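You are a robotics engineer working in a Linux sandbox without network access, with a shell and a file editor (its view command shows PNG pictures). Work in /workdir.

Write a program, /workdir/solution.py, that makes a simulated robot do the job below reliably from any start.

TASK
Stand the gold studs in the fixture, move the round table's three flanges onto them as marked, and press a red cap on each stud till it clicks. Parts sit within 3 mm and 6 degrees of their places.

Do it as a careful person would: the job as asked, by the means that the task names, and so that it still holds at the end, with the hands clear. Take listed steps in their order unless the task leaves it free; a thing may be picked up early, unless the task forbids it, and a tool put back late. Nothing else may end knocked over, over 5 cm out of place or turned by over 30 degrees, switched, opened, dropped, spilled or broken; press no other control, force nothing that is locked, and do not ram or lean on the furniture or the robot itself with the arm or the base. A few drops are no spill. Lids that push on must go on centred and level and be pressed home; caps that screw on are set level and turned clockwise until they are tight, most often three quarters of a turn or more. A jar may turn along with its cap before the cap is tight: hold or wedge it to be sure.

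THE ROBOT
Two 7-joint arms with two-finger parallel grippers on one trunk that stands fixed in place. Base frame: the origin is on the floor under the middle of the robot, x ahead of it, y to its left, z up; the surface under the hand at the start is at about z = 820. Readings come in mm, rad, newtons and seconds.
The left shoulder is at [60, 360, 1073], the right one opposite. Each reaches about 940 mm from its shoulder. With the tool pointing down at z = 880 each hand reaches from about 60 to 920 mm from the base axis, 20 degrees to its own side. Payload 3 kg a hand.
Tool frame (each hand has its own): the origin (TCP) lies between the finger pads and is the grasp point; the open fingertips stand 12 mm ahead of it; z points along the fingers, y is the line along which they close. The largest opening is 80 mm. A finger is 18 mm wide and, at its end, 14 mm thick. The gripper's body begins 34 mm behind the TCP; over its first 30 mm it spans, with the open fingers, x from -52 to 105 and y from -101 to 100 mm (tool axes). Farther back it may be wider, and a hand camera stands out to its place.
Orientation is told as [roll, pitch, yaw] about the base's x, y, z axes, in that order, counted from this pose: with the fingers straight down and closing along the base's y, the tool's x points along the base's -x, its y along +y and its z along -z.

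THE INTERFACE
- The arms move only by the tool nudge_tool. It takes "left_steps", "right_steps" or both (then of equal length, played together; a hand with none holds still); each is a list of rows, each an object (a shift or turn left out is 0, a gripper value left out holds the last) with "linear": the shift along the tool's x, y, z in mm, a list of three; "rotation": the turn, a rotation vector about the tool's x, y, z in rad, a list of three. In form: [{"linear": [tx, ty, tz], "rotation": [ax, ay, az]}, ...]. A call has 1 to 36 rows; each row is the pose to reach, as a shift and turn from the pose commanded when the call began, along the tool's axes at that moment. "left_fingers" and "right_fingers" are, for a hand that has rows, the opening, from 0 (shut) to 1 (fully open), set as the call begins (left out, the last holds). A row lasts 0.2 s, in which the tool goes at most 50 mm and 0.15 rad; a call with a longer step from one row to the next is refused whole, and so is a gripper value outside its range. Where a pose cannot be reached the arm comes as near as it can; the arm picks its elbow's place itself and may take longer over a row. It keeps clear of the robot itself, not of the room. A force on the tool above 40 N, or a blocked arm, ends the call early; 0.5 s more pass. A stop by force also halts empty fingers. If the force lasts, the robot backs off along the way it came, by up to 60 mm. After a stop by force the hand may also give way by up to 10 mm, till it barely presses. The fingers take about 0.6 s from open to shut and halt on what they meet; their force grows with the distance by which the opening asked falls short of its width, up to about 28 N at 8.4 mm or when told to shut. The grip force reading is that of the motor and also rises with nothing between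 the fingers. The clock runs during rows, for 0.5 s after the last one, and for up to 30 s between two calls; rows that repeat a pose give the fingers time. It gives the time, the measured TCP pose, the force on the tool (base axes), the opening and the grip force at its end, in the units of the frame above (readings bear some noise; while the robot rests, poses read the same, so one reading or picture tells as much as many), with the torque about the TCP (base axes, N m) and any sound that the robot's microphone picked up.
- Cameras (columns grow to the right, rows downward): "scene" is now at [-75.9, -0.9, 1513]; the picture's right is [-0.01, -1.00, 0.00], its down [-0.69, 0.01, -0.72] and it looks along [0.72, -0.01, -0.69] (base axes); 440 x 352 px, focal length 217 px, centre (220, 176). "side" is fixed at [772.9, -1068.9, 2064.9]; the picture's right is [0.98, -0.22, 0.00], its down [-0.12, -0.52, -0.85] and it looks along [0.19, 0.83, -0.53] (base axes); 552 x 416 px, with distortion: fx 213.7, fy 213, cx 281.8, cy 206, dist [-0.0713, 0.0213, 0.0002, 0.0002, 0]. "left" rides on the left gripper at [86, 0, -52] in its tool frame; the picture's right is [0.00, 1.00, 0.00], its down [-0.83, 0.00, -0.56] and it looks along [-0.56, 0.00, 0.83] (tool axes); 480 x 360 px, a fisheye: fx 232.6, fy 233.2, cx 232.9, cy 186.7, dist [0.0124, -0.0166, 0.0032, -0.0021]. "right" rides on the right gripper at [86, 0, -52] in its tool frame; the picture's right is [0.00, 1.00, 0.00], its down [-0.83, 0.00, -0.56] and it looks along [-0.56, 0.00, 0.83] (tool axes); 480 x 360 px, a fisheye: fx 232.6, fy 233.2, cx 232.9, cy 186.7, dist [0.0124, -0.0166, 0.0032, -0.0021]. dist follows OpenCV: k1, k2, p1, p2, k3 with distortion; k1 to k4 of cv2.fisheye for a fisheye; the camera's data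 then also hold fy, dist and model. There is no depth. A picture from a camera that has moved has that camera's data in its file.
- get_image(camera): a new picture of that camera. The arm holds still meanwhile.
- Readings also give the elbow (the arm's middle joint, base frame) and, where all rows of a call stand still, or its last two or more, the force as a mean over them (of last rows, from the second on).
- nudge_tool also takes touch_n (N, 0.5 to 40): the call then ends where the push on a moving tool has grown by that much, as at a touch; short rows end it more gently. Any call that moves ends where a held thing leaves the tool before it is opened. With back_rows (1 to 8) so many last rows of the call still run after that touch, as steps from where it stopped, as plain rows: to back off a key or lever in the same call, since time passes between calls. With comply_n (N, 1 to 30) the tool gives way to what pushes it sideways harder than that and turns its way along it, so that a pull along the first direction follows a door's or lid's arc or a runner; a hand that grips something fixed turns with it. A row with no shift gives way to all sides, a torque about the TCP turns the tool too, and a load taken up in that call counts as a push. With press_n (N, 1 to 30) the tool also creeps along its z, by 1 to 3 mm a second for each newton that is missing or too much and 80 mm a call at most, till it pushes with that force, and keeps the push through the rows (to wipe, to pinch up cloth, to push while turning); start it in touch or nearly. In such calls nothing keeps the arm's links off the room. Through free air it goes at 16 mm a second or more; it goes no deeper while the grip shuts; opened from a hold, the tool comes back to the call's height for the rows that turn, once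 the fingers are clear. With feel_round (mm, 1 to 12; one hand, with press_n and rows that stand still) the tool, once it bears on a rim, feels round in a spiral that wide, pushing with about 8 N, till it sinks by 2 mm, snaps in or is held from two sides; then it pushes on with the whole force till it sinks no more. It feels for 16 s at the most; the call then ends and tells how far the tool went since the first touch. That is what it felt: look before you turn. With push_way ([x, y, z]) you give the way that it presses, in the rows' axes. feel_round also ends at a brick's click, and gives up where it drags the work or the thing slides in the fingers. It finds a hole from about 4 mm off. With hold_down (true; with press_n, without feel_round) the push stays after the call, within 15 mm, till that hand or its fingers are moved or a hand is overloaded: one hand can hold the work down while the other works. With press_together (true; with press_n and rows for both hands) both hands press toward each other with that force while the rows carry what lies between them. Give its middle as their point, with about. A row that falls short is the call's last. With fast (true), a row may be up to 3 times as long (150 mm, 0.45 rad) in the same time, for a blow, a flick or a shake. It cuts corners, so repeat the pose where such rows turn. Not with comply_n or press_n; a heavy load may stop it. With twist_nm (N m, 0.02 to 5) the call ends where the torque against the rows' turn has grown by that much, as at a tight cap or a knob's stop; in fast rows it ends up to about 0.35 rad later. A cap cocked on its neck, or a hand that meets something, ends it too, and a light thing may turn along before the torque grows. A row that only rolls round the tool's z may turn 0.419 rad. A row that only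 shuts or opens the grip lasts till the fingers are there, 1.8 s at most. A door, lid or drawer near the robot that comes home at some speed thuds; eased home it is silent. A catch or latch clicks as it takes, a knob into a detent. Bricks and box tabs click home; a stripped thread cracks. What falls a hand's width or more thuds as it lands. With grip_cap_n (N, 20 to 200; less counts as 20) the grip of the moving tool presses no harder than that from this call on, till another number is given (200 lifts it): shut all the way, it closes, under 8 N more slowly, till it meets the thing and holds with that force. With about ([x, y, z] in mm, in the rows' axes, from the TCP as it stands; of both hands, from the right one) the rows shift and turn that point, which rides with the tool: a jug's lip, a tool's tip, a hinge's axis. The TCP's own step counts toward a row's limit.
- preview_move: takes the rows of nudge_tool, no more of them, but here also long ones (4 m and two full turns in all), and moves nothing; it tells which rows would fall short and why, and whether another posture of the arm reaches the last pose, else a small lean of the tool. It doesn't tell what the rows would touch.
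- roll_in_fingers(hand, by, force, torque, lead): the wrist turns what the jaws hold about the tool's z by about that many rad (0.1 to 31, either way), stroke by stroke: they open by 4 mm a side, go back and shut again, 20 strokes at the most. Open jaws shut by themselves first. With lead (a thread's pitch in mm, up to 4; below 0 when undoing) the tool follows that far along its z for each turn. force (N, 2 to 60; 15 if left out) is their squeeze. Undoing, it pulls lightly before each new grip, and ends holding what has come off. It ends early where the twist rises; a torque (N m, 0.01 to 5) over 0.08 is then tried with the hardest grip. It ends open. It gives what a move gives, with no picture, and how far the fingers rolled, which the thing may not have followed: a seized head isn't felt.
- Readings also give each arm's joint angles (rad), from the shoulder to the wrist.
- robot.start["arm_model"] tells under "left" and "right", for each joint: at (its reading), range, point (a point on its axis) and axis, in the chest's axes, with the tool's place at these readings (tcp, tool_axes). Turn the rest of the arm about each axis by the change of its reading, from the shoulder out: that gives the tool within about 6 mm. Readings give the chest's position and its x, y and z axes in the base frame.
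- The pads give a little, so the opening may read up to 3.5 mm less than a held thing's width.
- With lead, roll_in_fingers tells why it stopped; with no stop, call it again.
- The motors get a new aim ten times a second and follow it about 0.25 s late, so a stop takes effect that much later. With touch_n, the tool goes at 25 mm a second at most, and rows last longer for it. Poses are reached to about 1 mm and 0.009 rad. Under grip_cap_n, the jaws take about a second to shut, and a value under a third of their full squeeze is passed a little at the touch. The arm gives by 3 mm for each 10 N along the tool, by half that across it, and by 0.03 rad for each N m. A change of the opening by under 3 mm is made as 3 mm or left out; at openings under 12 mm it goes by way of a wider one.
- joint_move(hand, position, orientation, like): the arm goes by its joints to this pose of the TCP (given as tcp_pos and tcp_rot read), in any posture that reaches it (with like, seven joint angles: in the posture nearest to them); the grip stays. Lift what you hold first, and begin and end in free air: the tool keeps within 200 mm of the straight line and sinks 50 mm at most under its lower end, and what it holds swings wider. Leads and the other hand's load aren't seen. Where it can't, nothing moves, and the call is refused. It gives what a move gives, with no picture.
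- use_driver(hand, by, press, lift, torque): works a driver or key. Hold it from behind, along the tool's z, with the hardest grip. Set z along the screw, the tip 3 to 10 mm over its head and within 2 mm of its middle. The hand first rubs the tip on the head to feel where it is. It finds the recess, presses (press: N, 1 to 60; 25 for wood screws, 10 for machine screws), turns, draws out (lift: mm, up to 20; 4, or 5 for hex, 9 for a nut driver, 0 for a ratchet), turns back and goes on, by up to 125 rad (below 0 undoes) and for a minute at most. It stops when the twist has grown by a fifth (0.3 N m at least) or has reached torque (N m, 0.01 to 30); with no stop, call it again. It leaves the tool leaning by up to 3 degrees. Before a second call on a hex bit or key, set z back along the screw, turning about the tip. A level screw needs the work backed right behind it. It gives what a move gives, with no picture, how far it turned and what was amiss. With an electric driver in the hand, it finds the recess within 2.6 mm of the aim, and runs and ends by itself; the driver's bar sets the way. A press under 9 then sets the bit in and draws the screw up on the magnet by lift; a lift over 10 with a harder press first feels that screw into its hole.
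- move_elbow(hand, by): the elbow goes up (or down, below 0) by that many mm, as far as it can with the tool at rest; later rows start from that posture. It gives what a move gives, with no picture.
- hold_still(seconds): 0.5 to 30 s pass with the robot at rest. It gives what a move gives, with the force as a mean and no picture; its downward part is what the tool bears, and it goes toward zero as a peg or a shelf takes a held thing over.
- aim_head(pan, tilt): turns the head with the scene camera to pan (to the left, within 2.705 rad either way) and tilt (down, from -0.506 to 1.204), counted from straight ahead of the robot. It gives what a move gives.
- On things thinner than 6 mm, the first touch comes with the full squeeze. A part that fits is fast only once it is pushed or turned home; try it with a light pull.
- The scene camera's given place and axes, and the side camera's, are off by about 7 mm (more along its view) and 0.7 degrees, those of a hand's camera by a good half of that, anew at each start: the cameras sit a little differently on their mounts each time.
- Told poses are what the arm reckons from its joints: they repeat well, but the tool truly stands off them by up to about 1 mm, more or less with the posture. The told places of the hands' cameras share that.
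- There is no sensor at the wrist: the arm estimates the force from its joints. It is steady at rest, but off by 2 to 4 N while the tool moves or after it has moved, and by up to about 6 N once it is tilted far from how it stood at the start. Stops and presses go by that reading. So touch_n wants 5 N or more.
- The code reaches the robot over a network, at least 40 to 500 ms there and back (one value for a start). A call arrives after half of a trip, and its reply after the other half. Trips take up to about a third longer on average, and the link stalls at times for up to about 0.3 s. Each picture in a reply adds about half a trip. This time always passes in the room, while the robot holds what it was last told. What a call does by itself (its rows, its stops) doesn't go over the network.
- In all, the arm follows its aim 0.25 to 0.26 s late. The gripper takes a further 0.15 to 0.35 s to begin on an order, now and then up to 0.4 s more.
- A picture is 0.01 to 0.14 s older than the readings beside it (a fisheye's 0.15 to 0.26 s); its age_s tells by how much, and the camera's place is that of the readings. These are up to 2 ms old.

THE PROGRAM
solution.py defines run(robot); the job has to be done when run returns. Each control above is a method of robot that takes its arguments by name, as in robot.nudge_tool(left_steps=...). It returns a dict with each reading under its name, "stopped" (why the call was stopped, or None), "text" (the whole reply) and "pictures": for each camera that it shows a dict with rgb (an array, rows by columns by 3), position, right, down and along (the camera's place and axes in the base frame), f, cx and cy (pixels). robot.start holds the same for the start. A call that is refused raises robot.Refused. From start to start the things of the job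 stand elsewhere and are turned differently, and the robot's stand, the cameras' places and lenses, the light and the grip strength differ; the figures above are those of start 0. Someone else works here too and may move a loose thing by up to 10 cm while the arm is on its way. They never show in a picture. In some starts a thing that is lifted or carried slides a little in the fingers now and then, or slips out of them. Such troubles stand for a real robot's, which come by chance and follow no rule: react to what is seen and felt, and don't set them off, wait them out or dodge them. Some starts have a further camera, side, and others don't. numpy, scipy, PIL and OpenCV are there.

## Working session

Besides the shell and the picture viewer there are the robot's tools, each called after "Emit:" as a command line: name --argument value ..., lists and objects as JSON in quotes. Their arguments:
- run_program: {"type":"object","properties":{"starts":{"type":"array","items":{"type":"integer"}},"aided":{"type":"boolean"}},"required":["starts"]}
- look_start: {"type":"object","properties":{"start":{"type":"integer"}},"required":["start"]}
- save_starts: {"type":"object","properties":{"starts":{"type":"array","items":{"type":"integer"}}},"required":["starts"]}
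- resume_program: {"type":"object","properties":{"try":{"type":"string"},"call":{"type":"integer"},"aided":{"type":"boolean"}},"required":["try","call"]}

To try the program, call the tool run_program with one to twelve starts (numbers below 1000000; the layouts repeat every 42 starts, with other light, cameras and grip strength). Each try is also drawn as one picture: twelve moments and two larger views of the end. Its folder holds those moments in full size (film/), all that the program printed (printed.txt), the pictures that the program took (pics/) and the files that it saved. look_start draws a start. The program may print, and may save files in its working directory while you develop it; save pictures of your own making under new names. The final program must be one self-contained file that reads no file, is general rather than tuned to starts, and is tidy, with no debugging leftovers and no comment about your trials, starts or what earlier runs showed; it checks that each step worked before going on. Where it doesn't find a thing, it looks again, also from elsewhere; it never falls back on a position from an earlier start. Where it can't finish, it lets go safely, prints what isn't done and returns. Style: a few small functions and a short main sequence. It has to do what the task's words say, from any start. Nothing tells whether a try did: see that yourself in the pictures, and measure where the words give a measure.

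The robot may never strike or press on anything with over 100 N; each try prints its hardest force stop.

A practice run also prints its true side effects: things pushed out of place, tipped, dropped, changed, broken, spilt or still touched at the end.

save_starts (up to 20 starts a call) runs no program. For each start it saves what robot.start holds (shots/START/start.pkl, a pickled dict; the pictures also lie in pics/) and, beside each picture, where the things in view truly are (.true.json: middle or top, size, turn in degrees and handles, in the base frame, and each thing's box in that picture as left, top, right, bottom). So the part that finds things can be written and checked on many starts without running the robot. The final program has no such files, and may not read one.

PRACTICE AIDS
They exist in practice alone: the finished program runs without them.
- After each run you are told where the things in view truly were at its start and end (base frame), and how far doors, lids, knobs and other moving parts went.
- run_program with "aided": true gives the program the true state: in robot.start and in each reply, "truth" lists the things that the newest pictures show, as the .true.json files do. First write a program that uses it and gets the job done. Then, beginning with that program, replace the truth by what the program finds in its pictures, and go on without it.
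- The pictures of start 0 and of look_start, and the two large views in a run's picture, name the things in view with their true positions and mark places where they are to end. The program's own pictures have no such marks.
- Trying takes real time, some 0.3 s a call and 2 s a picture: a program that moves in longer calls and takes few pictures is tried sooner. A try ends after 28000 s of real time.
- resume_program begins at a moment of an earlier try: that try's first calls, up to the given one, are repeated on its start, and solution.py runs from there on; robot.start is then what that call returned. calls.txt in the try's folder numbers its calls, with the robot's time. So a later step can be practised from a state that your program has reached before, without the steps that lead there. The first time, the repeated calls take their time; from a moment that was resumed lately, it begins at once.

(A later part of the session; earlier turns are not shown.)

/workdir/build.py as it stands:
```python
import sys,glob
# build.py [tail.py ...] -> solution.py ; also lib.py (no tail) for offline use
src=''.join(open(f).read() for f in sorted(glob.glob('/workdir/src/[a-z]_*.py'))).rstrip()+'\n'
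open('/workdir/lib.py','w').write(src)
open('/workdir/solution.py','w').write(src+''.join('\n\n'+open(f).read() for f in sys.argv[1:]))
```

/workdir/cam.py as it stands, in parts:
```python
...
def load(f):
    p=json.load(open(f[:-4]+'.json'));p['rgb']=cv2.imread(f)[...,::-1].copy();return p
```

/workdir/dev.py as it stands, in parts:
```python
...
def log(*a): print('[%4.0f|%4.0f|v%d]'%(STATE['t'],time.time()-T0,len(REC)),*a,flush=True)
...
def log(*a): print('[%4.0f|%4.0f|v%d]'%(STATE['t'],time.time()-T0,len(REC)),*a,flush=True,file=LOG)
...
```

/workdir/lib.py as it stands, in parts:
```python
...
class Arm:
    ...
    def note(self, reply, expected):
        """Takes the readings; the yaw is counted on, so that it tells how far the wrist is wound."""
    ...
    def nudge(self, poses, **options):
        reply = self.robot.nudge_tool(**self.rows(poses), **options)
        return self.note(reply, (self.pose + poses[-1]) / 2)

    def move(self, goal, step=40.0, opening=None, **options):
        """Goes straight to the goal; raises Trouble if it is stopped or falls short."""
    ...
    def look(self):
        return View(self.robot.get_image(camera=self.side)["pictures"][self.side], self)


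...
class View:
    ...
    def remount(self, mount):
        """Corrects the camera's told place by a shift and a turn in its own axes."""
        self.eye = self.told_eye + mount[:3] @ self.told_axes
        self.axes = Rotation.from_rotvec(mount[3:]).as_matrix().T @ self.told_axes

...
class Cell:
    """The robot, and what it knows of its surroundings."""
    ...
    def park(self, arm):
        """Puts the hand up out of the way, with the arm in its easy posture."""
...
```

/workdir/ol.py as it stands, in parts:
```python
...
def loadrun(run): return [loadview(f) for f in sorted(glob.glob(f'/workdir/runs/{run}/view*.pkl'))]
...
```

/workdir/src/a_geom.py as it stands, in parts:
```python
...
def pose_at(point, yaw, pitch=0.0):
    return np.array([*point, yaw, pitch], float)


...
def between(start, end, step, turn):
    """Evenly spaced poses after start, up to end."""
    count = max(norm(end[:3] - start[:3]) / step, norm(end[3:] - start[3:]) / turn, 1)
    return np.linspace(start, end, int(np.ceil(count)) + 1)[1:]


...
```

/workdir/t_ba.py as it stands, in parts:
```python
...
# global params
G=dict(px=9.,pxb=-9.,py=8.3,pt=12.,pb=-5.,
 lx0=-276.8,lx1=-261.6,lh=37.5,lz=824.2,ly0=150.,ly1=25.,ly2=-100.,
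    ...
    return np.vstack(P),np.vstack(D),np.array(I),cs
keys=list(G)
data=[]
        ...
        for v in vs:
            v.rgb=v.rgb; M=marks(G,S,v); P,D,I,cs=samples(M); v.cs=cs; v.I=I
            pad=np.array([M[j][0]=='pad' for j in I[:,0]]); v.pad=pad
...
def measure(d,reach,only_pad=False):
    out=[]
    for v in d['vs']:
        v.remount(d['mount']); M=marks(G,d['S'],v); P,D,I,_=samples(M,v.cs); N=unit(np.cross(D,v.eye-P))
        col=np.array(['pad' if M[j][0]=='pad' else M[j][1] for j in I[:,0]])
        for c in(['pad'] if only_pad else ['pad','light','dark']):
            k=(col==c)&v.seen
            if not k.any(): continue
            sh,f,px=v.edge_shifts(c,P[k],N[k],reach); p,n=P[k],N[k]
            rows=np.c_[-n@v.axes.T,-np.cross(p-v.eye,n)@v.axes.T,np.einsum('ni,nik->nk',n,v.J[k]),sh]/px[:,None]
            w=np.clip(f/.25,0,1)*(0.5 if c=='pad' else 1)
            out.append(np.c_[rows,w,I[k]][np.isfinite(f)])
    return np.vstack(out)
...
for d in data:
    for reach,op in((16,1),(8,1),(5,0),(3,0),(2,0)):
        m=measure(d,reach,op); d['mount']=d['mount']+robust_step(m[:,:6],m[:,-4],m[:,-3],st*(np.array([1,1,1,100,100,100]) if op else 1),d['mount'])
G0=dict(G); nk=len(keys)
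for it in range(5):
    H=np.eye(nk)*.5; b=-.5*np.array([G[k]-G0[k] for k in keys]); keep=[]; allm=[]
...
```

View /workdir/v/m1.png

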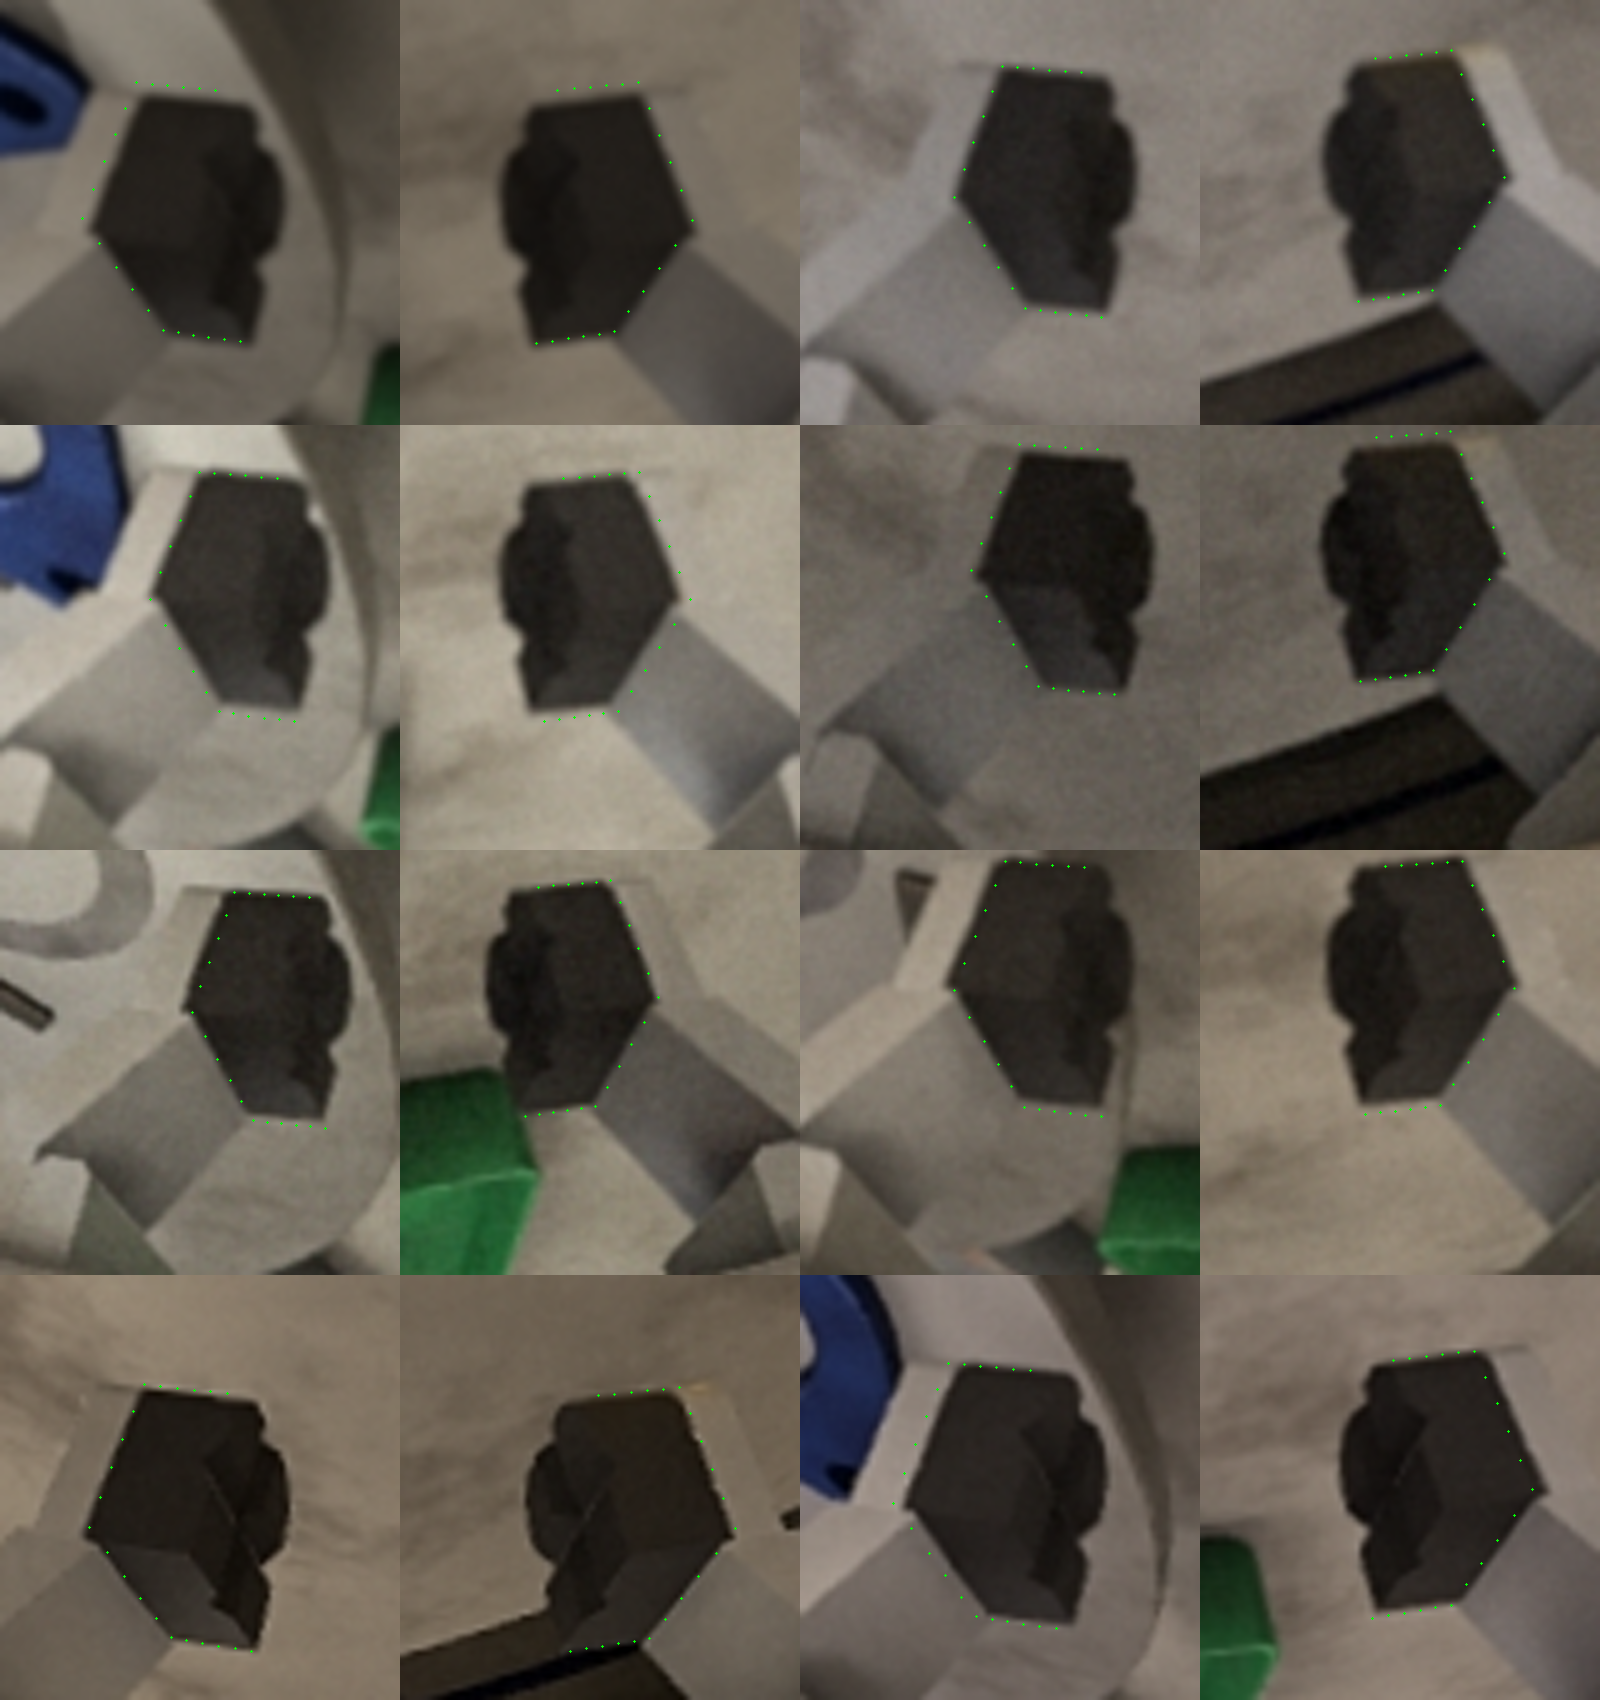

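```bash
cd /workdir; sed -i "s/w=np.clip(f\/.25,0,1)\*(0.5 if c=='pad' else 1)/w=np.clip(f\/.25,0,1)*(10 if c=='pad' else 1)/; s/g.pxb/-g.px/g; s/pxb=-9.,//; s/range(5):/range(8):/; s/in((16,1),(8,1),(5,0)/in((16,1),(8,1),(4,1),(5,0)/; s/in ((16,1),(8,1),(5,0)/in ((16,1),(8,1),(4,1),(5,0)/" t_ba.py; time python t_ba.py
```

```text
0 0.6889644861221313 1.1491137912458944
1 0.5115432757884264 0.8282829447571038
2 0.4716603811830282 0.3685227201072285
3 0.456083033233881 0.17733077069928072
4 0.45099062472581863 0.09411999956103542
5 0.450806349515915 0.06295359877927084
6 0.449536744505167 0.032831206778649695
7 0.44928607903420925 0.016935657012778178
{'px': 9.58, 'py': 8.98, 'pt': 9.48, 'pb': -4.68, 'lx0': -277.42, 'lx1': -262.16, 'lh': 37.25, 'lz': 823.78, 'ly0': 149.89, 'ly1': 24.85, 'ly2': -100.14, 'dx0': -140.4, 'dx1': -119.41, 'dy0': -294.48, 'dy1': -205.6, 'dz': 859.91, 'cx0': -275.13, 'cx1': -195.11, 'cy0': -501.01, 'cy1': -336.83, 'cz': 827.13, 'bx0': -261.09, 'bx1': -218.71, 'by0': -161.18, 'by1': 211.92, 'bz': 835.28, 'ox0': -227.11, 'ox1': -112.12, 'oy0': -310.97, 'oy1': -188.44, 'oz': 857.67, 'R': 189.23, 'Rz': 886.36}
lab0 0 336 w 0.99 mean 0.21 mad 0.51 | lab0 1 575 w 1.00 mean 0.03 mad 0.27 | lab0 2 236 w 1.00 mean 0.14 mad 0.40 | lab0 3 616 w 1.00 mean 0.05 mad 0.28 | 
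lab1 0 456 w 0.99 mean 0.06 mad 0.59 | lab1 1 677 w 1.00 mean 0.04 mad 0.28 | lab1 2 336 w 0.99 mean 0.06 mad 0.48 | lab1 3 861 w 1.00 mean -0.03 mad 0.38 | 
lab2 0 457 w 0.99 mean -0.04 mad 0.49 | lab2 1 764 w 0.99 mean -0.02 mad 0.36 | lab2 2 456 w 0.99 mean 0.03 mad 0.62 | lab2 3 1061 w 0.96 mean -0.02 mad 0.49 | 
disp 0 399 w 1.00 mean -0.03 mad 0.40 | disp 1 968 w 1.00 mean -0.10 mad 0.36 | disp 2 560 w 1.00 mean -0.04 mad 0.35 | disp 3 883 w 1.00 mean -0.05 mad 0.32 | 
cream 0 660 w 0.97 mean 0.09 mad 0.43 | cream 1 1135 w 0.99 mean -0.01 mad 0.36 | cream 2 768 w 1.00 mean 0.01 mad 0.35 | cream 3 1124 w 1.00 mean 0.00 mad 0.34 | 
bar 0 900 w 0.84 mean 0.06 mad 0.48 | bar 1 3576 w 0.92 mean -0.02 mad 0.44 | bar 2 364 w 0.98 mean 0.07 mad 0.40 | bar 3 3363 w 0.90 mean 0.00 mad 0.45 | 
box 0 1080 w 0.99 mean 0.03 mad 0.46 | box 1 1236 w 0.99 mean 0.23 mad 0.64 | box 2 1514 w 0.98 mean 0.10 mad 0.42 | box 3 1247 w 0.96 mean -0.02 mad 0.41 | 
disc 0 2200 w 0.94 mean 0.07 mad 0.61 | 
pad 0 588 w 6.59 mean -0.03 mad 0.91 | pad 1 588 w 9.80 mean 0.02 mad 0.66 | pad 2 588 w 9.78 mean 0.03 mad 0.76 | pad 3 588 w 8.55 mean -0.17 mad 0.66 | 
pad 0 588 w 9.35 mean -0.04 mad 0.68 | pad 1 588 w 9.95 mean 0.08 mad 0.74 | pad 2 588 w 9.65 mean -0.06 mad 0.65 | pad 3 588 w 8.07 mean -0.03 mad 0.67 | 
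019_start12 left [ 1.84  1.45 -3.11] [ 0.14 -0.05  0.16]
019_start12 right [ 0.92 -4.58 -4.06] [0.19 0.3  0.1 ]
019_start14 left [ 1.78 -1.64 -2.12] [-0.04  0.12  0.07]
019_start14 right [-2.55  0.35 -1.47] [0.2  0.19 0.36]
019_start18 left [-0.58  1.08  6.76] [ 0.27 -0.04  0.49]
019_start18 right [ 0.93  0.27 -1.33] [-0.36  0.14 -0.04]
019_start19 left [-0.45  1.6  -4.26] [-0.34  0.32  0.09]
019_start19 right [ 0.61  2.38 -0.5 ] [-0.01  0.17  0.03]
019_start21 left [ -1.8    0.41 -10.17] [0.3  0.29 0.32]
019_start21 right [-2.63 -1.52  5.6 ] [-0.2 -0.1  0.2]
019_start3 left [ 1.4  -1.72  4.78] [-0.33  0.08  0.04]
019_start3 right [ 1.88  0.14 -1.8 ] [-0.33 -0.03 -0.2 ]
019_start33 left [2.33 3.03 1.79] [-0.57 -0.26  0.21]
019_start33 right [-3.82  2.3  -4.79] [-0.35  0.01  0.36]
019_start37 left [-2.85 -0.01  0.66] [-0.11  0.17 -0.33]
019_start37 right [-1.27 -1.77 -6.58] [-0.43  0.37  0.17]
019_start38 left [ 0.17  0.79 -1.67] [-0.12  0.44 -0.03]
019_start38 right [0.39 4.39 2.78] [ 0.08  0.06 -0.1 ]
019_start4 left [-1.52  2.7  -1.21] [-0.91 -0.33 -0.09]
019_start4 right [-1.13 -0.64  2.4 ] [-0.33  0.14  0.19]
019_start40 left [-1.77  0.26 -4.26] [-0.13  0.   -0.32]
019_start40 right [0.13 1.88 4.85] [-0.15  0.06 -0.05]
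019_start41 left [-1.13  0.15  1.45] [-0.01 -0.13  0.55]
019_start41 right [-0.98 -2.66  7.45] [-0.    0.23 -0.36]
real	0m14.610s
user	0m17.865s
sys	0m0.626s
```

```bash
cd /workdir; cat >> t_ba.py <<'E'
for d in data:
    m=measure(d,3,True); print(d['run'][4:],d['side'],np.array([[np.median(m[(m[:,-2]==j)&(m[:,-1]==e),-4]) for e in (range(4) if j==9 else range(3,-1,-1))] for j in(8,9)]).ravel(), np.std(m[(m[:,-2]==9)&(m[:,-1]==1),-4]).round(2), d['vs'][0].focal,d['vs'][0].middle)
E
time python t_ba.py | tail -24
```

```text
start12 left [-0.12  0.82  0.47 -0.32  0.52  0.73  0.13 -0.3 ] 1.22 [232.6 233.2] [232.9 186.7]
start12 right [-0.81  0.27 -0.12 -0.13 -0.12  0.11 -0.1  -0.  ] 0.96 [232.6 233.2] [232.9 186.7]
start14 left [-0.47 -0.18 -0.61  0.41 -0.04 -0.13 -0.15 -0.02] 1.38 [232.6 233.2] [232.9 186.7]
start14 right [-0.05 -0.11  0.51 -0.08  0.02  0.15 -0.03  0.09] 0.86 [232.6 233.2] [232.9 186.7]
start18 left [-0.01 -0.09  0.06 -0.14 -0.15 -0.19 -0.02  0.27] 1.05 [232.6 233.2] [232.9 186.7]
start18 right [-0.03 -0.08  0.2  -0.07 -0.19 -0.16 -0.1  -0.16] 1.78 [232.6 233.2] [232.9 186.7]
start19 left [-0.43 -0.03 -0.31  0.   -0.07  0.3  -0.19  0.01] 1.56 [232.6 233.2] [232.9 186.7]
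start19 right [-0.17 -0.1  -0.07  0.28 -0.5   0.21 -0.29  0.04] 1.22 [232.6 233.2] [232.9 186.7]
start21 left [-0.16  0.48  0.31 -0.27  0.09  0.35 -0.1  -0.34] 0.91 [232.6 233.2] [232.9 186.7]
start21 right [-0.62 -0.06  0.19 -2.51  0.86 -0.06 -0.39  0.23] 1.61 [232.6 233.2] [232.9 186.7]
start3 left [ 0.03 -0.35 -0.05 -0.15 -0.08 -0.46  0.13  0.03] 1.31 [232.6 233.2] [232.9 186.7]
start3 right [ 0.23 -0.09  0.43  1.13 -0.27 -0.19 -0.15  0.12] 1.13 [232.6 233.2] [232.9 186.7]
start33 left [-0.33 -0.34  0.17  0.05 -0.18 -1.47  0.02  0.25] 1.74 [232.6 233.2] [232.9 186.7]
start33 right [-0.25  0.3  -0.13 -0.24 -0.25  0.4  -0.46 -0.25] 1.32 [232.6 233.2] [232.9 186.7]
start37 left [-0.1   0.25  0.07  0.21  0.12  0.31 -0.1  -0.27] 1.21 [232.6 233.2] [232.9 186.7]
start37 right [-0.26 -0.06 -0.03  0.55  0.13  0.07 -0.48 -0.23] 0.75 [232.6 233.2] [232.9 186.7]
start38 left [ 0.17  0.34  0.06 -0.13  0.38  0.07  0.37  0.01] 1.38 [232.6 233.2] [232.9 186.7]
start38 right [-0.3  -0.09  0.26 -0.21  0.04  0.11 -0.12  0.27] 1.03 [232.6 233.2] [232.9 186.7]
start4 left [ 0.31  0.21  0.01  1.18  0.31 -0.53 -0.28  0.87] 1.7 [232.6 233.2] [232.9 186.7]
start4 right [ 0.07  0.11  0.06  0.28 -0.25  0.15 -0.1   0.12] 1.13 [232.6 233.2] [232.9 186.7]
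start40 left [-0.27  0.24 -0.26 -0.69  0.18  0.12 -0.09 -0.16] 1.22 [232.6 233.2] [232.9 186.7]
start40 right [ 0.03 -0.26  0.24 -0.14  0.59 -0.04  0.3   0.06] 1.11 [232.6 233.2] [232.9 186.7]
start41 left [ 0.01 -0.22 -0.38  0.44 -0.18  0.1  -0.51  0.21] 1.45 [232.6 233.2] [232.9 186.7]
start41 right [-0.18  0.13  0.1   1.08  1.03 -0.44  0.22 -0.62] 1.39 [232.6 233.2] [232.9 186.7]
real	0m14.220s
user	0m17.449s
sys	0m0.472s
```

```bash
cd /workdir; cat > t1.py <<'E'
from ol import *
V=loadrun('019_start3')
for v in V:
    a=v.rec; A=a['axes']
    print((v.told_eye-a['pose'][:3])@A, np.degrees(Rotation.from_matrix((v.told_axes@A)@(V[0].told_axes@V[0].rec['axes']).T).as_rotvec()), {k:a['pic'][k] for k in a['pic'] if k in('age_s',)})
np.set_printoptions(precision=5)
print(V[0].told_axes@V[0].rec['axes'], V[0].rec['pic'].keys(), V[3].told_axes, V[3].told_eye)
E
python t1.py; head -c 1500 runs/019_start3/calls.txt
```

```text
[ 87.5   -0.4  -52.38] [ 0.  0. -0.] {'age_s': 0.183}
[ 87.05   0.66 -51.75] [ 0.13 -0.02 -0.1 ] {'age_s': 0.199}
[ 87.34  -0.92 -51.54] [ 0.09 -0.1   0.08] {'age_s': 0.197}
[ 87.44  -1.12 -51.93] [ 0.11 -0.1   0.06] {'age_s': 0.199}
[ 85.27   0.17 -52.05] [0.01 0.03 0.11] {'age_s': 0.199}
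[ 85.7   -0.58 -51.4 ] [ 0.06  0.05 -0.16] {'age_s': 0.188}
[ 87.33  -0.22 -51.89] [ 0.09  0.02 -0.12] {'age_s': 0.197}
[ 87.75   0.3  -51.87] [ 0.02 -0.01 -0.04] {'age_s': 0.184}
[ 87.8   0.5 -52.2] [ 0.24  0.15 -0.03] {'age_s': 0.192}
[ 86.61   0.42 -51.85] [ 0.17 -0.14 -0.04] {'age_s': 0.23}
[ 86.3   -0.27 -51.85] [ 0.06  0.11 -0.09] {'age_s': 0.233}
[ 86.3   -0.34 -51.73] [-0.02  0.09 -0.08] {'age_s': 0.222}
[ 86.23  -0.33 -50.76] [ 0.08  0.05 -0.09] {'age_s': 0.22}
[ 86.39  -1.05 -51.38] [ 0.02 -0.07  0.05] {'age_s': 0.238}
[ 85.2   -0.61 -52.2 ] [ 0.07 -0.02  0.14] {'age_s': 0.227}
[ 86.14   0.25 -51.81] [ 0.04 -0.33  0.06] {'age_s': 0.212}
[ 87.76   0.23 -51.83] [ 0.07 -0.18  0.11] {'age_s': 0.234}
[[-0.0006   1.       0.0002 ]
 [-0.82742 -0.00038 -0.56165]
 [-0.56165 -0.00055  0.82743]] dict_keys(['position', 'right', 'down', 'along', 'f', 'cx', 'cy', 'fy', 'dist', 'model', 'age_s', 'rgb']) [[ 0.3361  0.9419  0.0006]
 [ 0.7792 -0.2784  0.5616]
 [ 0.5291 -0.1882 -0.8274]] [ 561.   211.1 1074.5]
1 1.9 s joint_move
2 3.1 s nudge_tool
3 3.3 s get_image
4 4.3 s preview_move
5 7.0 s nudge_tool
6 7.2 s get_image
7 7.4 s preview_move
8 10.2 s nudge_tool
9 10.4 s get_image
10 10.6 s preview_move
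11 12.4 s nudge_tool
12 12.6 s get_image
13 12.8 s preview_move
14 17.7 s nudge_tool
15 17.8 s get_image
16 18.0 s preview_move
17 20.9 s nudge_tool
18 21.0 s get_image
19 21.3 s preview_move
20 24.3 s nudge_tool
21 24.5 s get_image
22 24.7 s preview_move
23 26.1 s nudge_tool
24 26.2 s get_image
25 26.4 s preview_move
26 27.8 s nudge_tool
27 27.9 s get_image
28 29.3 s nudge_tool
29 32.5 s joint_move
30 32.7 s preview_move
31 35.7 s nudge_tool
32 35.9 s get_image
33 36.3 s preview_move
34 39.5 s nudge_tool
35 39.7 s get_image
36 39.9 s preview_move
37 42.9 s nudge_tool
38 43.1 s get_image
39 43.3 s preview_move
40 45.0 s nudge_tool
41 45.1 s get_image
42 45.4 s preview_move
43 48.3 s nudge_tool
44 48.5 s get_image
45 48.7 s preview_move
46 50.9 s nudge_tool
47 51.1 s get_image
48 51.3 s preview_move
49 54.4 s nudge_tool
50 54.5 s get_image
51 54.8 s preview_move
52 57.4 s nudge_tool
53 57.5 s get_image
```

```bash
cd /workdir; cat > t1.py <<'E'
from ol import *
np.set_printoptions(precision=4)
O=[];R=[]
for s in range(42):
    d=pickle.load(open(f'shots/{s}/start.pkl','rb'))
    for side in('left','right'):
        A=Rotation.from_euler("xyz", d[side + "_tcp_rot"]).as_matrix() * [-1, 1, -1]; p=d['pictures'][side]
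        O.append((np.array(p['position'])-d[side+'_tcp_pos'])@A); R.append(np.array([p['right'],p['down'],p['along']])@A)
print(np.mean(O,0),np.std(O,0),np.mean(R,0),np.std(R,0))
E
python t1.py
cat > t_x.py <<'E'
def run(robot):
    c=Cell(robot); L=c.left
    for goal,extra in [(pose_at([480,180,1000],0),0),(pose_at([420,300,900],60,20),0),(pose_at([420,100,900],-60,-20),4),(pose_at([420,100,860],-60,-20),0),(pose_at([423,100,860],-60,-20),0)]:
        poses=between(L.pose,goal,40,7.5); L.nudge(np.vstack([poses]+[poses[-1]]*extra)); log('move',L.pose-goal)
        for k in range(4):
            L.note(robot.hold_still(seconds=.5),goal); log('  ',np.round(L.pose-goal,2).tolist())
    log(robot.get_image(camera='left').keys())
E
python build.py dev.py t_x.py
```

```text
[ 86.3788  -0.0123 -51.6496] [0.6768 0.629  0.3341] [[-0.0002  1.     -0.    ]
 [-0.8268 -0.0001 -0.5625]
 [-0.5625 -0.0001  0.8268]] [[0.001  0.     0.0009]
 [0.0006 0.0009 0.0009]
 [0.0009 0.001  0.0006]]
```

Emit:
run_program --starts '[0]' --aided true

```text
start 0: the program ran to its end; ended at 33 s after 26 calls; force stops 0; side effects: none; picture: runs/020_start0/film.png
truly, at the start (base frame, mm): gold stud middle [634.0, 267.0, 827.0], turned 91.0 degrees; gold stud middle [651.0, 218.0, 838.0], turned -99.0 degrees; gold stud middle [547.0, 35.0, 838.0], turned -56.0 degrees; gold stud middle [574.0, -15.0, 838.0], turned 151.0 degrees; gold stud middle [655.0, -261.0, 838.0], turned -24.0 degrees; gold stud middle [725.0, 21.0, 838.0], turned 55.0 degrees; brass flange middle [748.0, 196.0, 893.0], turned 13.0 degrees; copper flange middle [832.0, 358.0, 894.0], turned 16.0 degrees; blue flange middle [684.0, 345.0, 894.0], turned 73.0 degrees; red thread cap middle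 [672.0, -205.0, 827.0], turned 176.0 degrees; red thread cap middle [603.0, 107.0, 831.0], turned -93.0 degrees; red thread cap middle [713.0, -65.0, 827.0], turned 29.0 degrees; red thread cap middle [703.0, -210.0, 827.0], turned -155.0 degrees; red thread cap middle [726.0, 90.0, 827.0], turned 67.0 degrees; red thread cap middle [550.0, -325.0, 827.0], turned 144.0 degrees; round table index button middle [631.0, -9.0, 865.0], slid to -0.0 (shut 0.0, open 4.0)
truly, at the end (base frame, mm): gold stud middle [634.0, 267.0, 827.0], turned 91.0 degrees; gold stud middle [651.0, 218.0, 838.0], turned -99.0 degrees; gold stud middle [547.0, 35.0, 838.0], turned -56.0 degrees; gold stud middle [574.0, -15.0, 838.0], turned 151.0 degrees; gold stud middle [655.0, -261.0, 838.0], turned -24.0 degrees; gold stud middle [725.0, 21.0, 838.0], turned 55.0 degrees; brass flange middle [748.0, 196.0, 893.0], turned 13.0 degrees; copper flange middle [832.0, 358.0, 894.0], turned 16.0 degrees; blue flange middle [684.0, 345.0, 894.0], turned 73.0 degrees; red thread cap middle [672.0, -205.0, 827.0], turned 176.0 degrees; red thread cap middle [603.0, 107.0, 831.0], turned -93.0 degrees; red thread cap middle [713.0, -65.0, 827.0], turned 29.0 degrees; red thread cap middle [703.0, -210.0, 827.0], turned -155.0 degrees; red thread cap middle [726.0, 90.0, 827.0], turned 67.0 degrees; red thread cap middle [550.0, -325.0, 827.0], turned 144.0 degrees; round table power switch middle [631.0, 52.0, 872.0], turned to 0.0 degrees (shut 0.0, open 90.0)
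truly, parts that move: round table index button slides from 0 (shut) to 4 (open) mm: -0 at the start, -0 to -0 on the way, -0 at the end; round table power switch turns from 0 (shut) to 90 (open) degrees: 0 at the start, 0 to 0 on the way, 0 at the end
```

```bash
cd /workdir; cat runs/020_start0/log.txt
```

```text
[   2|   1|v0] move [-0.1 -0.1 -0.8 -0.1 -0.1]
[   3|   1|v0]    [0.0, 0.2, -0.3, -0.11, -0.11]
[   4|   2|v0]    [0.0, 0.2, -0.3, -0.11, -0.11]
[   5|   2|v0]    [0.0, 0.2, -0.3, -0.11, -0.11]
[   6|   3|v0]    [0.0, 0.2, -0.3, -0.11, -0.11]
[   9|   4|v0] move [-1.  -0.6 -0.3  0.5  0.2]
[  10|   5|v0]    [-0.8, -0.9, -0.1, 0.28, 0.23]
[  11|   5|v0]    [-0.8, -0.9, -0.1, 0.28, 0.23]
[  12|   6|v0]    [-0.8, -0.9, -0.1, 0.28, 0.23]
[  13|   7|v0]    [-0.8, -0.9, -0.1, 0.28, 0.23]
[  18|   9|v0] move [-0.1  0.3 -0.4 -0.1  0.1]
[  19|  10|v0]    [-0.1, 0.3, -0.3, -0.06, 0.06]
[  20|  10|v0]    [-0.1, 0.3, -0.3, -0.06, 0.06]
[  21|  11|v0]    [-0.1, 0.3, -0.3, -0.06, 0.06]
[  22|  11|v0]    [-0.1, 0.3, -0.3, -0.06, 0.06]
[  23|  11|v0] move [ 0.6 -0.1  0.7 -0.2 -0.1]
[  24|  12|v0]    [0.6, 0.2, 0.2, -0.06, 0.12]
[  25|  13|v0]    [0.6, 0.2, 0.2, -0.06, 0.12]
[  26|  13|v0]    [0.6, 0.2, 0.2, -0.06, 0.12]
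[  27|  14|v0]    [0.6, 0.2, 0.2, -0.06, 0.12]
[  28|  14|v0] move [-0.3  0.   0.4 -0.1  0.1]
[  29|  15|v0]    [-0.4, 0.0, 0.5, -0.06, 0.12]
[  30|  15|v0]    [-0.4, 0.0, 0.4, -0.06, 0.12]
[  32|  15|v0]    [-0.4, 0.0, 0.4, -0.06, 0.12]
[  33|  16|v0]    [-0.4, 0.0, 0.4, -0.06, 0.12]
[  33|  17|v0] dict_keys(['stopped', 'text', 'taken', 'truth', 'pictures'])
```

```bash
cd /workdir; cat > t_x.py <<'E'
def run(robot):
    c=Cell(robot); L=c.left; c.park(c.right)
    L.move(pose_at([480,200,960],0))
    for k in range(12):
        d=[[30,0,0],[0,30,0],[0,0,-30],[3,0,0]][k%4]
        rows=[{"linear":d},{"linear":d},{"linear":[0,0,0]}]+[{"linear":[0,0,0]}]*(0 if k<6 else 4)
        r=L.note(robot.nudge_tool(left_steps=rows),L.pose); v=L.look(); log(np.round(L.pose,2).tolist(),v.told_eye.tolist(),np.round(v.told_axes[2],4).tolist(),L.joints)
E
python build.py dev.py t_x.py
```

```text
(no output)
```

Emit:
run_program --starts '[0]'

```text
start 0: the program ran to its end; ended at 25 s after 26 calls; force stops 0; side effects: none; picture: runs/021_start0/film.png
truly, at the start (base frame, mm): gold stud middle [634.0, 267.0, 827.0], turned 91.0 degrees; gold stud middle [651.0, 218.0, 838.0], turned -99.0 degrees; gold stud middle [547.0, 35.0, 838.0], turned -56.0 degrees; gold stud middle [574.0, -15.0, 838.0], turned 151.0 degrees; gold stud middle [655.0, -261.0, 838.0], turned -24.0 degrees; gold stud middle [725.0, 21.0, 838.0], turned 55.0 degrees; brass flange middle [748.0, 196.0, 893.0], turned 13.0 degrees; copper flange middle [832.0, 358.0, 894.0], turned 16.0 degrees; blue flange middle [684.0, 345.0, 894.0], turned 73.0 degrees; red thread cap middle [672.0, -205.0, 827.0], turned 176.0 degrees; red thread cap middle [603.0, 107.0, 831.0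], turned -93.0 degrees; red thread cap middle [713.0, -65.0, 827.0], turned 29.0 degrees; red thread cap middle [703.0, -210.0, 827.0], turned -155.0 degrees; red thread cap middle [726.0, 90.0, 827.0], turned 67.0 degrees; red thread cap middle [550.0, -325.0, 827.0], turned 144.0 degrees; round table index button middle [631.0, -9.0, 865.0], slid to -0.0 (shut 0.0, open 4.0)
truly, at the end (base frame, mm): gold stud middle [634.0, 267.0, 827.0], turned 91.0 degrees; gold stud middle [651.0, 218.0, 838.0], turned -99.0 degrees; gold stud middle [547.0, 35.0, 838.0], turned -56.0 degrees; gold stud middle [574.0, -15.0, 838.0], turned 151.0 degrees; gold stud middle [655.0, -261.0, 838.0], turned -24.0 degrees; brass flange middle [748.0, 196.0, 893.0], turned 13.0 degrees; copper flange middle [832.0, 358.0, 894.0], turned 16.0 degrees; blue flange middle [684.0, 345.0, 894.0], turned 73.0 degrees; red thread cap middle [672.0, -205.0, 827.0], turned 176.0 degrees; red thread cap middle [603.0, 107.0, 831.0], turned -93.0 degrees; red thread cap middle [713.0, -65.0, 827.0], turned 29.0 degrees; red thread cap middle [703.0, -210.0, 827.0], turned -155.0 degrees; red thread cap middle [726.0, 90.0, 827.0], turned 67.0 degrees; red thread cap middle [550.0, -325.0, 827.0], turned 144.0 degrees; round table power switch middle [631.0, 52.0, 872.0], turned to 0.0 degrees (shut 0.0, open 90.0); round table index button middle [631.0, -9.0, 865.0], slid to -0.0 (shut 0.0, open 4.0)
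truly, parts that move: round table index button slides from 0 (shut) to 4 (open) mm: -0 at the start, -0 to -0 on the way, -0 at the end; small round table turns from 0 (shut) to 360 (open) degrees: 0 at the start, 0 to 0 on the way, 0 at the end; round table power switch turns from 0 (shut) to 90 (open) degrees: 0 at the start, 0 to 0 on the way, 0 at the end
```

```bash
cd /workdir; cat runs/021_start0/log.txt; cat > t1.py <<'E'
from ol import *
V=loadrun('021_start0')
g=[v.rgb[60:220,120:340].astype(np.float32).mean(2) for v in V]
for a in g:
    w=np.eye(2,3,dtype=np.float32); cv2.findTransformECC(g[0],a,w,cv2.MOTION_TRANSLATION); print(w[:,2])
E
python t1.py
```

```text
[   5|   3|v1] [480.3, 200.2, 960.1, -0.11, 0.11] [393.9, 201.4, 1011.4] [0.563, -0.0004, -0.8265] [0.211, -0.124, 0.154, 2.529, 0.026, 0.737, 0.342]
[   6|   5|v2] [480.1, 200.1, 959.7, -0.11, 0.0] [393.4, 200.3, 1011.3] [0.5642, 0.0002, -0.8257] [0.209, -0.124, 0.157, 2.531, 0.024, 0.735, 0.346]
[   8|   6|v3] [479.6, 200.1, 959.9, -0.11, -0.0] [393.2, 201.1, 1011.6] [0.564, -0.0007, -0.8258] [0.209, -0.126, 0.157, 2.532, 0.026, 0.735, 0.342]
[   9|   7|v4] [479.8, 200.0, 959.8, -0.11, -0.0] [393.4, 201.0, 1011.4] [0.5642, -0.0009, -0.8256] [0.209, -0.126, 0.157, 2.532, 0.026, 0.735, 0.342]
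[  11|   9|v5] [479.8, 200.7, 959.3, -0.17, 0.11] [393.4, 201.7, 1010.9] [0.5626, -0.0003, -0.8267] [0.208, -0.124, 0.157, 2.531, 0.026, 0.735, 0.34]
[  12|  10|v6] [480.2, 200.6, 960.1, -0.11, 0.0] [393.4, 201.0, 1011.8] [0.564, 0.0001, -0.8258] [0.206, -0.126, 0.159, 2.531, 0.024, 0.737, 0.344]
[  14|  11|v7] [480.2, 200.2, 960.0, -0.17, -0.11] [393.4, 201.2, 1011.6] [0.5644, -0.0011, -0.8256] [0.206, -0.126, 0.161, 2.531, 0.028, 0.733, 0.34]
[  16|  13|v8] [480.2, 200.2, 960.1, -0.11, -0.0] [393.4, 201.2, 1011.8] [0.5644, -0.0009, -0.8255] [0.206, -0.126, 0.161, 2.531, 0.028, 0.735, 0.342]
[  18|  14|v9] [479.8, 199.9, 960.0, -0.17, 0.0] [393.5, 200.8, 1011.7] [0.5644, -0.0011, -0.8255] [0.204, -0.126, 0.162, 2.531, 0.028, 0.735, 0.342]
[  20|  16|v10] [479.7, 200.1, 959.9, -0.11, -0.0] [393.4, 200.9, 1011.6] [0.5644, -0.0011, -0.8256] [0.204, -0.126, 0.162, 2.531, 0.028, 0.733, 0.342]
[  23|  18|v11] [480.0, 199.9, 959.8, -0.11, -0.0] [393.7, 200.8, 1011.5] [0.5644, -0.001, -0.8256] [0.202, -0.124, 0.164, 2.531, 0.028, 0.733, 0.342]
[  25|  19|v12] [479.4, 199.9, 960.0, -0.11, -0.0] [393.1, 200.7, 1011.7] [0.5644, -0.0009, -0.8255] [0.202, -0.126, 0.164, 2.532, 0.028, 0.735, 0.342]
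[0. 0.]
[ 0.35 -0.98]
[0.35 0.77]
[ 0.68 -0.36]
[-0.04  0.87]
[ 0.55 -0.66]
[ 0.61 -1.  ]
[ 0.57 -0.95]
[ 0.94 -0.99]
[ 0.84 -0.85]
[ 0.95 -1.05]
[ 1.   -0.58]
```

```bash
cd /workdir; python - <<'E'
s=open('t_ba.py').read()
s=s[:s.index("for d in data:\n    m=measure(d,3,True)")]
s=s.replace("v.rgb=v.rgb; ","fix(v); ")
s=s.replace("keys=list(G)","""CA=np.array([[0,1,0],[-.8268,0,-.5625],[-.5625,0,.8268]]); CP=np.array([86.4,0,-51.65])
def fix(v):
    if sys.argv[1]=='cam':
        v.rec['axes']=v.told_axes.T@CA; v.pose=np.r_[v.told_eye-v.rec['axes']@CP,0,0]
    else:
        v.told_axes=CA@v.rec['axes'].T; v.told_eye=v.pose[:3]+v.rec['axes']@CP
    v.remount(np.zeros(6))
keys=list(G)""")
open('t_ba.py','w').write(s)
E
python t_ba.py tcp | sed -n '8,19p'; python t_ba.py cam | sed -n '8,60p'
```

```text
7 0.3048839420080185 0.007739340074088567
{'px': 9.54, 'py': 8.86, 'pt': 8.76, 'pb': -5.3, 'lx0': -277.48, 'lx1': -262.23, 'lh': 37.24, 'lz': 824.55, 'ly0': 149.77, 'ly1': 24.8, 'ly2': -100.17, 'dx0': -140.76, 'dx1': -119.75, 'dy0': -294.48, 'dy1': -205.55, 'dz': 860.59, 'cx0': -275.17, 'cx1': -195.25, 'cy0': -500.79, 'cy1': -336.85, 'cz': 827.84, 'bx0': -261.19, 'bx1': -218.92, 'by0': -161.24, 'by1': 211.67, 'bz': 836.11, 'ox0': -227.34, 'ox1': -112.51, 'oy0': -311.07, 'oy1': -188.46, 'oz': 858.32, 'R': 189.45, 'Rz': 887.08}
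lab0 0 336 w 1.00 mean 0.13 mad 0.32 | lab0 1 575 w 1.00 mean -0.02 mad 0.22 | lab0 2 237 w 1.00 mean 0.30 mad 0.37 | lab0 3 617 w 1.00 mean 0.09 mad 0.23 | 
lab1 0 456 w 1.00 mean 0.03 mad 0.36 | lab1 1 676 w 1.00 mean -0.01 mad 0.17 | lab1 2 336 w 1.00 mean 0.13 mad 0.34 | lab1 3 861 w 1.00 mean 0.03 mad 0.25 | 
lab2 0 459 w 1.00 mean -0.03 mad 0.32 | lab2 1 765 w 0.99 mean -0.00 mad 0.21 | lab2 2 456 w 1.00 mean -0.03 mad 0.35 | lab2 3 1062 w 0.97 mean -0.02 mad 0.31 | 
disp 0 402 w 1.00 mean -0.01 mad 0.35 | disp 1 959 w 1.00 mean -0.12 mad 0.39 | disp 2 560 w 1.00 mean -0.05 mad 0.36 | disp 3 889 w 1.00 mean -0.03 mad 0.33 | 
cream 0 660 w 0.97 mean 0.06 mad 0.35 | cream 1 1135 w 0.99 mean 0.04 mad 0.30 | cream 2 769 w 1.00 mean 0.03 mad 0.35 | cream 3 1125 w 1.00 mean -0.03 mad 0.28 | 
bar 0 902 w 0.84 mean 0.03 mad 0.35 | bar 1 3579 w 0.92 mean -0.01 mad 0.29 | bar 2 363 w 0.98 mean 0.12 mad 0.30 | bar 3 3366 w 0.90 mean 0.02 mad 0.34 | 
box 0 1085 w 0.99 mean 0.04 mad 0.44 | box 1 1236 w 0.99 mean 0.13 mad 0.53 | box 2 1516 w 0.98 mean 0.05 mad 0.42 | box 3 1246 w 0.97 mean -0.02 mad 0.35 | 
disc 0 2196 w 0.94 mean 0.09 mad 0.49 | 
pad 0 588 w 6.53 mean -0.01 mad 0.33 | pad 1 588 w 9.85 mean 0.03 mad 0.10 | pad 2 588 w 10.00 mean -0.01 mad 0.11 | pad 3 588 w 8.56 mean -0.08 mad 0.21 | 
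pad 0 588 w 9.30 mean 0.01 mad 0.15 | pad 1 588 w 10.00 mean 0.02 mad 0.10 | pad 2 588 w 9.70 mean -0.05 mad 0.10 | pad 3 588 w 8.01 mean -0.06 mad 0.23 | 
7 0.41473420709371567 0.01826281575871354
{'px': 9.51, 'py': 8.72, 'pt': 8.53, 'pb': -5.49, 'lx0': -277.18, 'lx1': -261.95, 'lh': 37.29, 'lz': 824.39, 'ly0': 150.0, 'ly1': 24.96, 'ly2': -100.1, 'dx0': -140.42, 'dx1': -119.46, 'dy0': -294.5, 'dy1': -205.62, 'dz': 860.52, 'cx0': -275.04, 'cx1': -195.12, 'cy0': -500.97, 'cy1': -336.85, 'cz': 827.69, 'bx0': -260.93, 'bx1': -218.52, 'by0': -161.24, 'by1': 211.81, 'bz': 835.89, 'ox0': -227.01, 'ox1': -112.2, 'oy0': -311.0, 'oy1': -188.54, 'oz': 858.29, 'R': 189.26, 'Rz': 887.01}
lab0 0 336 w 0.99 mean 0.25 mad 0.64 | lab0 1 575 w 1.00 mean 0.02 mad 0.30 | lab0 2 237 w 1.00 mean 0.13 mad 0.56 | lab0 3 616 w 1.00 mean 0.04 mad 0.34 | 
lab1 0 456 w 0.99 mean 0.04 mad 0.67 | lab1 1 677 w 1.00 mean 0.05 mad 0.42 | lab1 2 336 w 0.98 mean 0.03 mad 0.58 | lab1 3 861 w 0.99 mean -0.05 mad 0.51 | 
lab2 0 458 w 0.99 mean 0.03 mad 0.56 | lab2 1 764 w 0.99 mean -0.02 mad 0.52 | lab2 2 456 w 0.99 mean 0.03 mad 0.65 | lab2 3 1061 w 0.96 mean -0.02 mad 0.66 | 
disp 0 399 w 1.00 mean -0.01 mad 0.39 | disp 1 964 w 1.00 mean -0.11 mad 0.39 | disp 2 560 w 1.00 mean -0.05 mad 0.47 | disp 3 883 w 1.00 mean -0.06 mad 0.36 | 
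cream 0 660 w 0.97 mean 0.06 mad 0.41 | cream 1 1135 w 0.99 mean -0.01 mad 0.36 | cream 2 768 w 1.00 mean 0.01 mad 0.33 | cream 3 1124 w 1.00 mean -0.01 mad 0.33 | 
bar 0 900 w 0.83 mean 0.08 mad 0.50 | bar 1 3579 w 0.92 mean -0.02 mad 0.44 | bar 2 365 w 0.98 mean 0.04 mad 0.52 | bar 3 3361 w 0.90 mean 0.01 mad 0.59 | 
box 0 1080 w 0.99 mean 0.06 mad 0.48 | box 1 1237 w 0.99 mean 0.18 mad 0.63 | box 2 1515 w 0.98 mean 0.07 mad 0.51 | box 3 1245 w 0.96 mean -0.00 mad 0.44 | 
disc 0 2198 w 0.94 mean 0.06 mad 0.64 | 
pad 0 588 w 6.54 mean -0.02 mad 0.34 | pad 1 588 w 9.85 mean 0.04 mad 0.10 | pad 2 588 w 10.00 mean -0.01 mad 0.14 | pad 3 588 w 8.56 mean -0.06 mad 0.18 | 
pad 0 588 w 9.30 mean 0.01 mad 0.17 | pad 1 588 w 10.00 mean 0.01 mad 0.12 | pad 2 588 w 9.71 mean -0.05 mad 0.11 | pad 3 588 w 8.01 mean -0.06 mad 0.29 | 
019_start12 left [ 1.96  3.72 -2.81] [ 0.64 -0.04  0.07]
019_start12 right [ 1.69 -3.84 -4.57] [0.29 0.15 0.05]
019_start14 left [ 2.21 -2.4  -3.01] [-0.44  0.    0.09]
019_start14 right [-2.88  1.28 -1.67] [0.35 0.25 0.41]
019_start18 left [-1.62  0.58  6.06] [-0.04  0.07  0.49]
019_start18 right [ 0.34  1.48 -1.55] [-0.14  0.25  0.01]
019_start19 left [ 0.79  0.92 -4.95] [-0.73  0.11  0.15]
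019_start19 right [ 0.24  2.79 -0.84] [-0.    0.23  0.05]
019_start21 left [ -1.88   2.05 -10.3 ] [0.63 0.29 0.33]
019_start21 right [-2.21 -0.77  5.16] [-0.1  -0.2   0.17]
019_start3 left [ 1.08 -1.89  3.88] [-0.55  0.14  0.13]
019_start3 right [ 1.16  1.17 -1.95] [-0.18  0.12 -0.13]
019_start33 left [1.11 4.73 1.6 ] [-0.2  -0.07  0.2 ]
019_start33 right [-3.16  3.2  -4.82] [-0.21 -0.1   0.35]
019_start37 left [-3.03  1.85  0.46] [ 0.3   0.24 -0.31]
019_start37 right [-0.88 -1.19 -7.16] [-0.39  0.28  0.18]
019_start38 left [ 0.79  2.12 -1.61] [ 0.12  0.32 -0.05]
019_start38 right [0.02 4.46 2.38] [ 0.   0.1 -0.1]
019_start4 left [-2.3   5.07 -1.38] [-0.33 -0.2  -0.08]
019_start4 right [-0.66  0.32  2.2 ] [-0.19  0.04  0.15]
019_start40 left [-1.2   1.22 -4.35] [ 0.01 -0.11 -0.34]
019_start40 right [-0.11  2.57  4.48] [-0.06  0.09 -0.05]
019_start41 left [-1.16 -0.45  0.61] [-0.35 -0.17  0.54]
019_start41 right [-1.07 -1.65  7.23] [ 0.18  0.25 -0.3 ]
```

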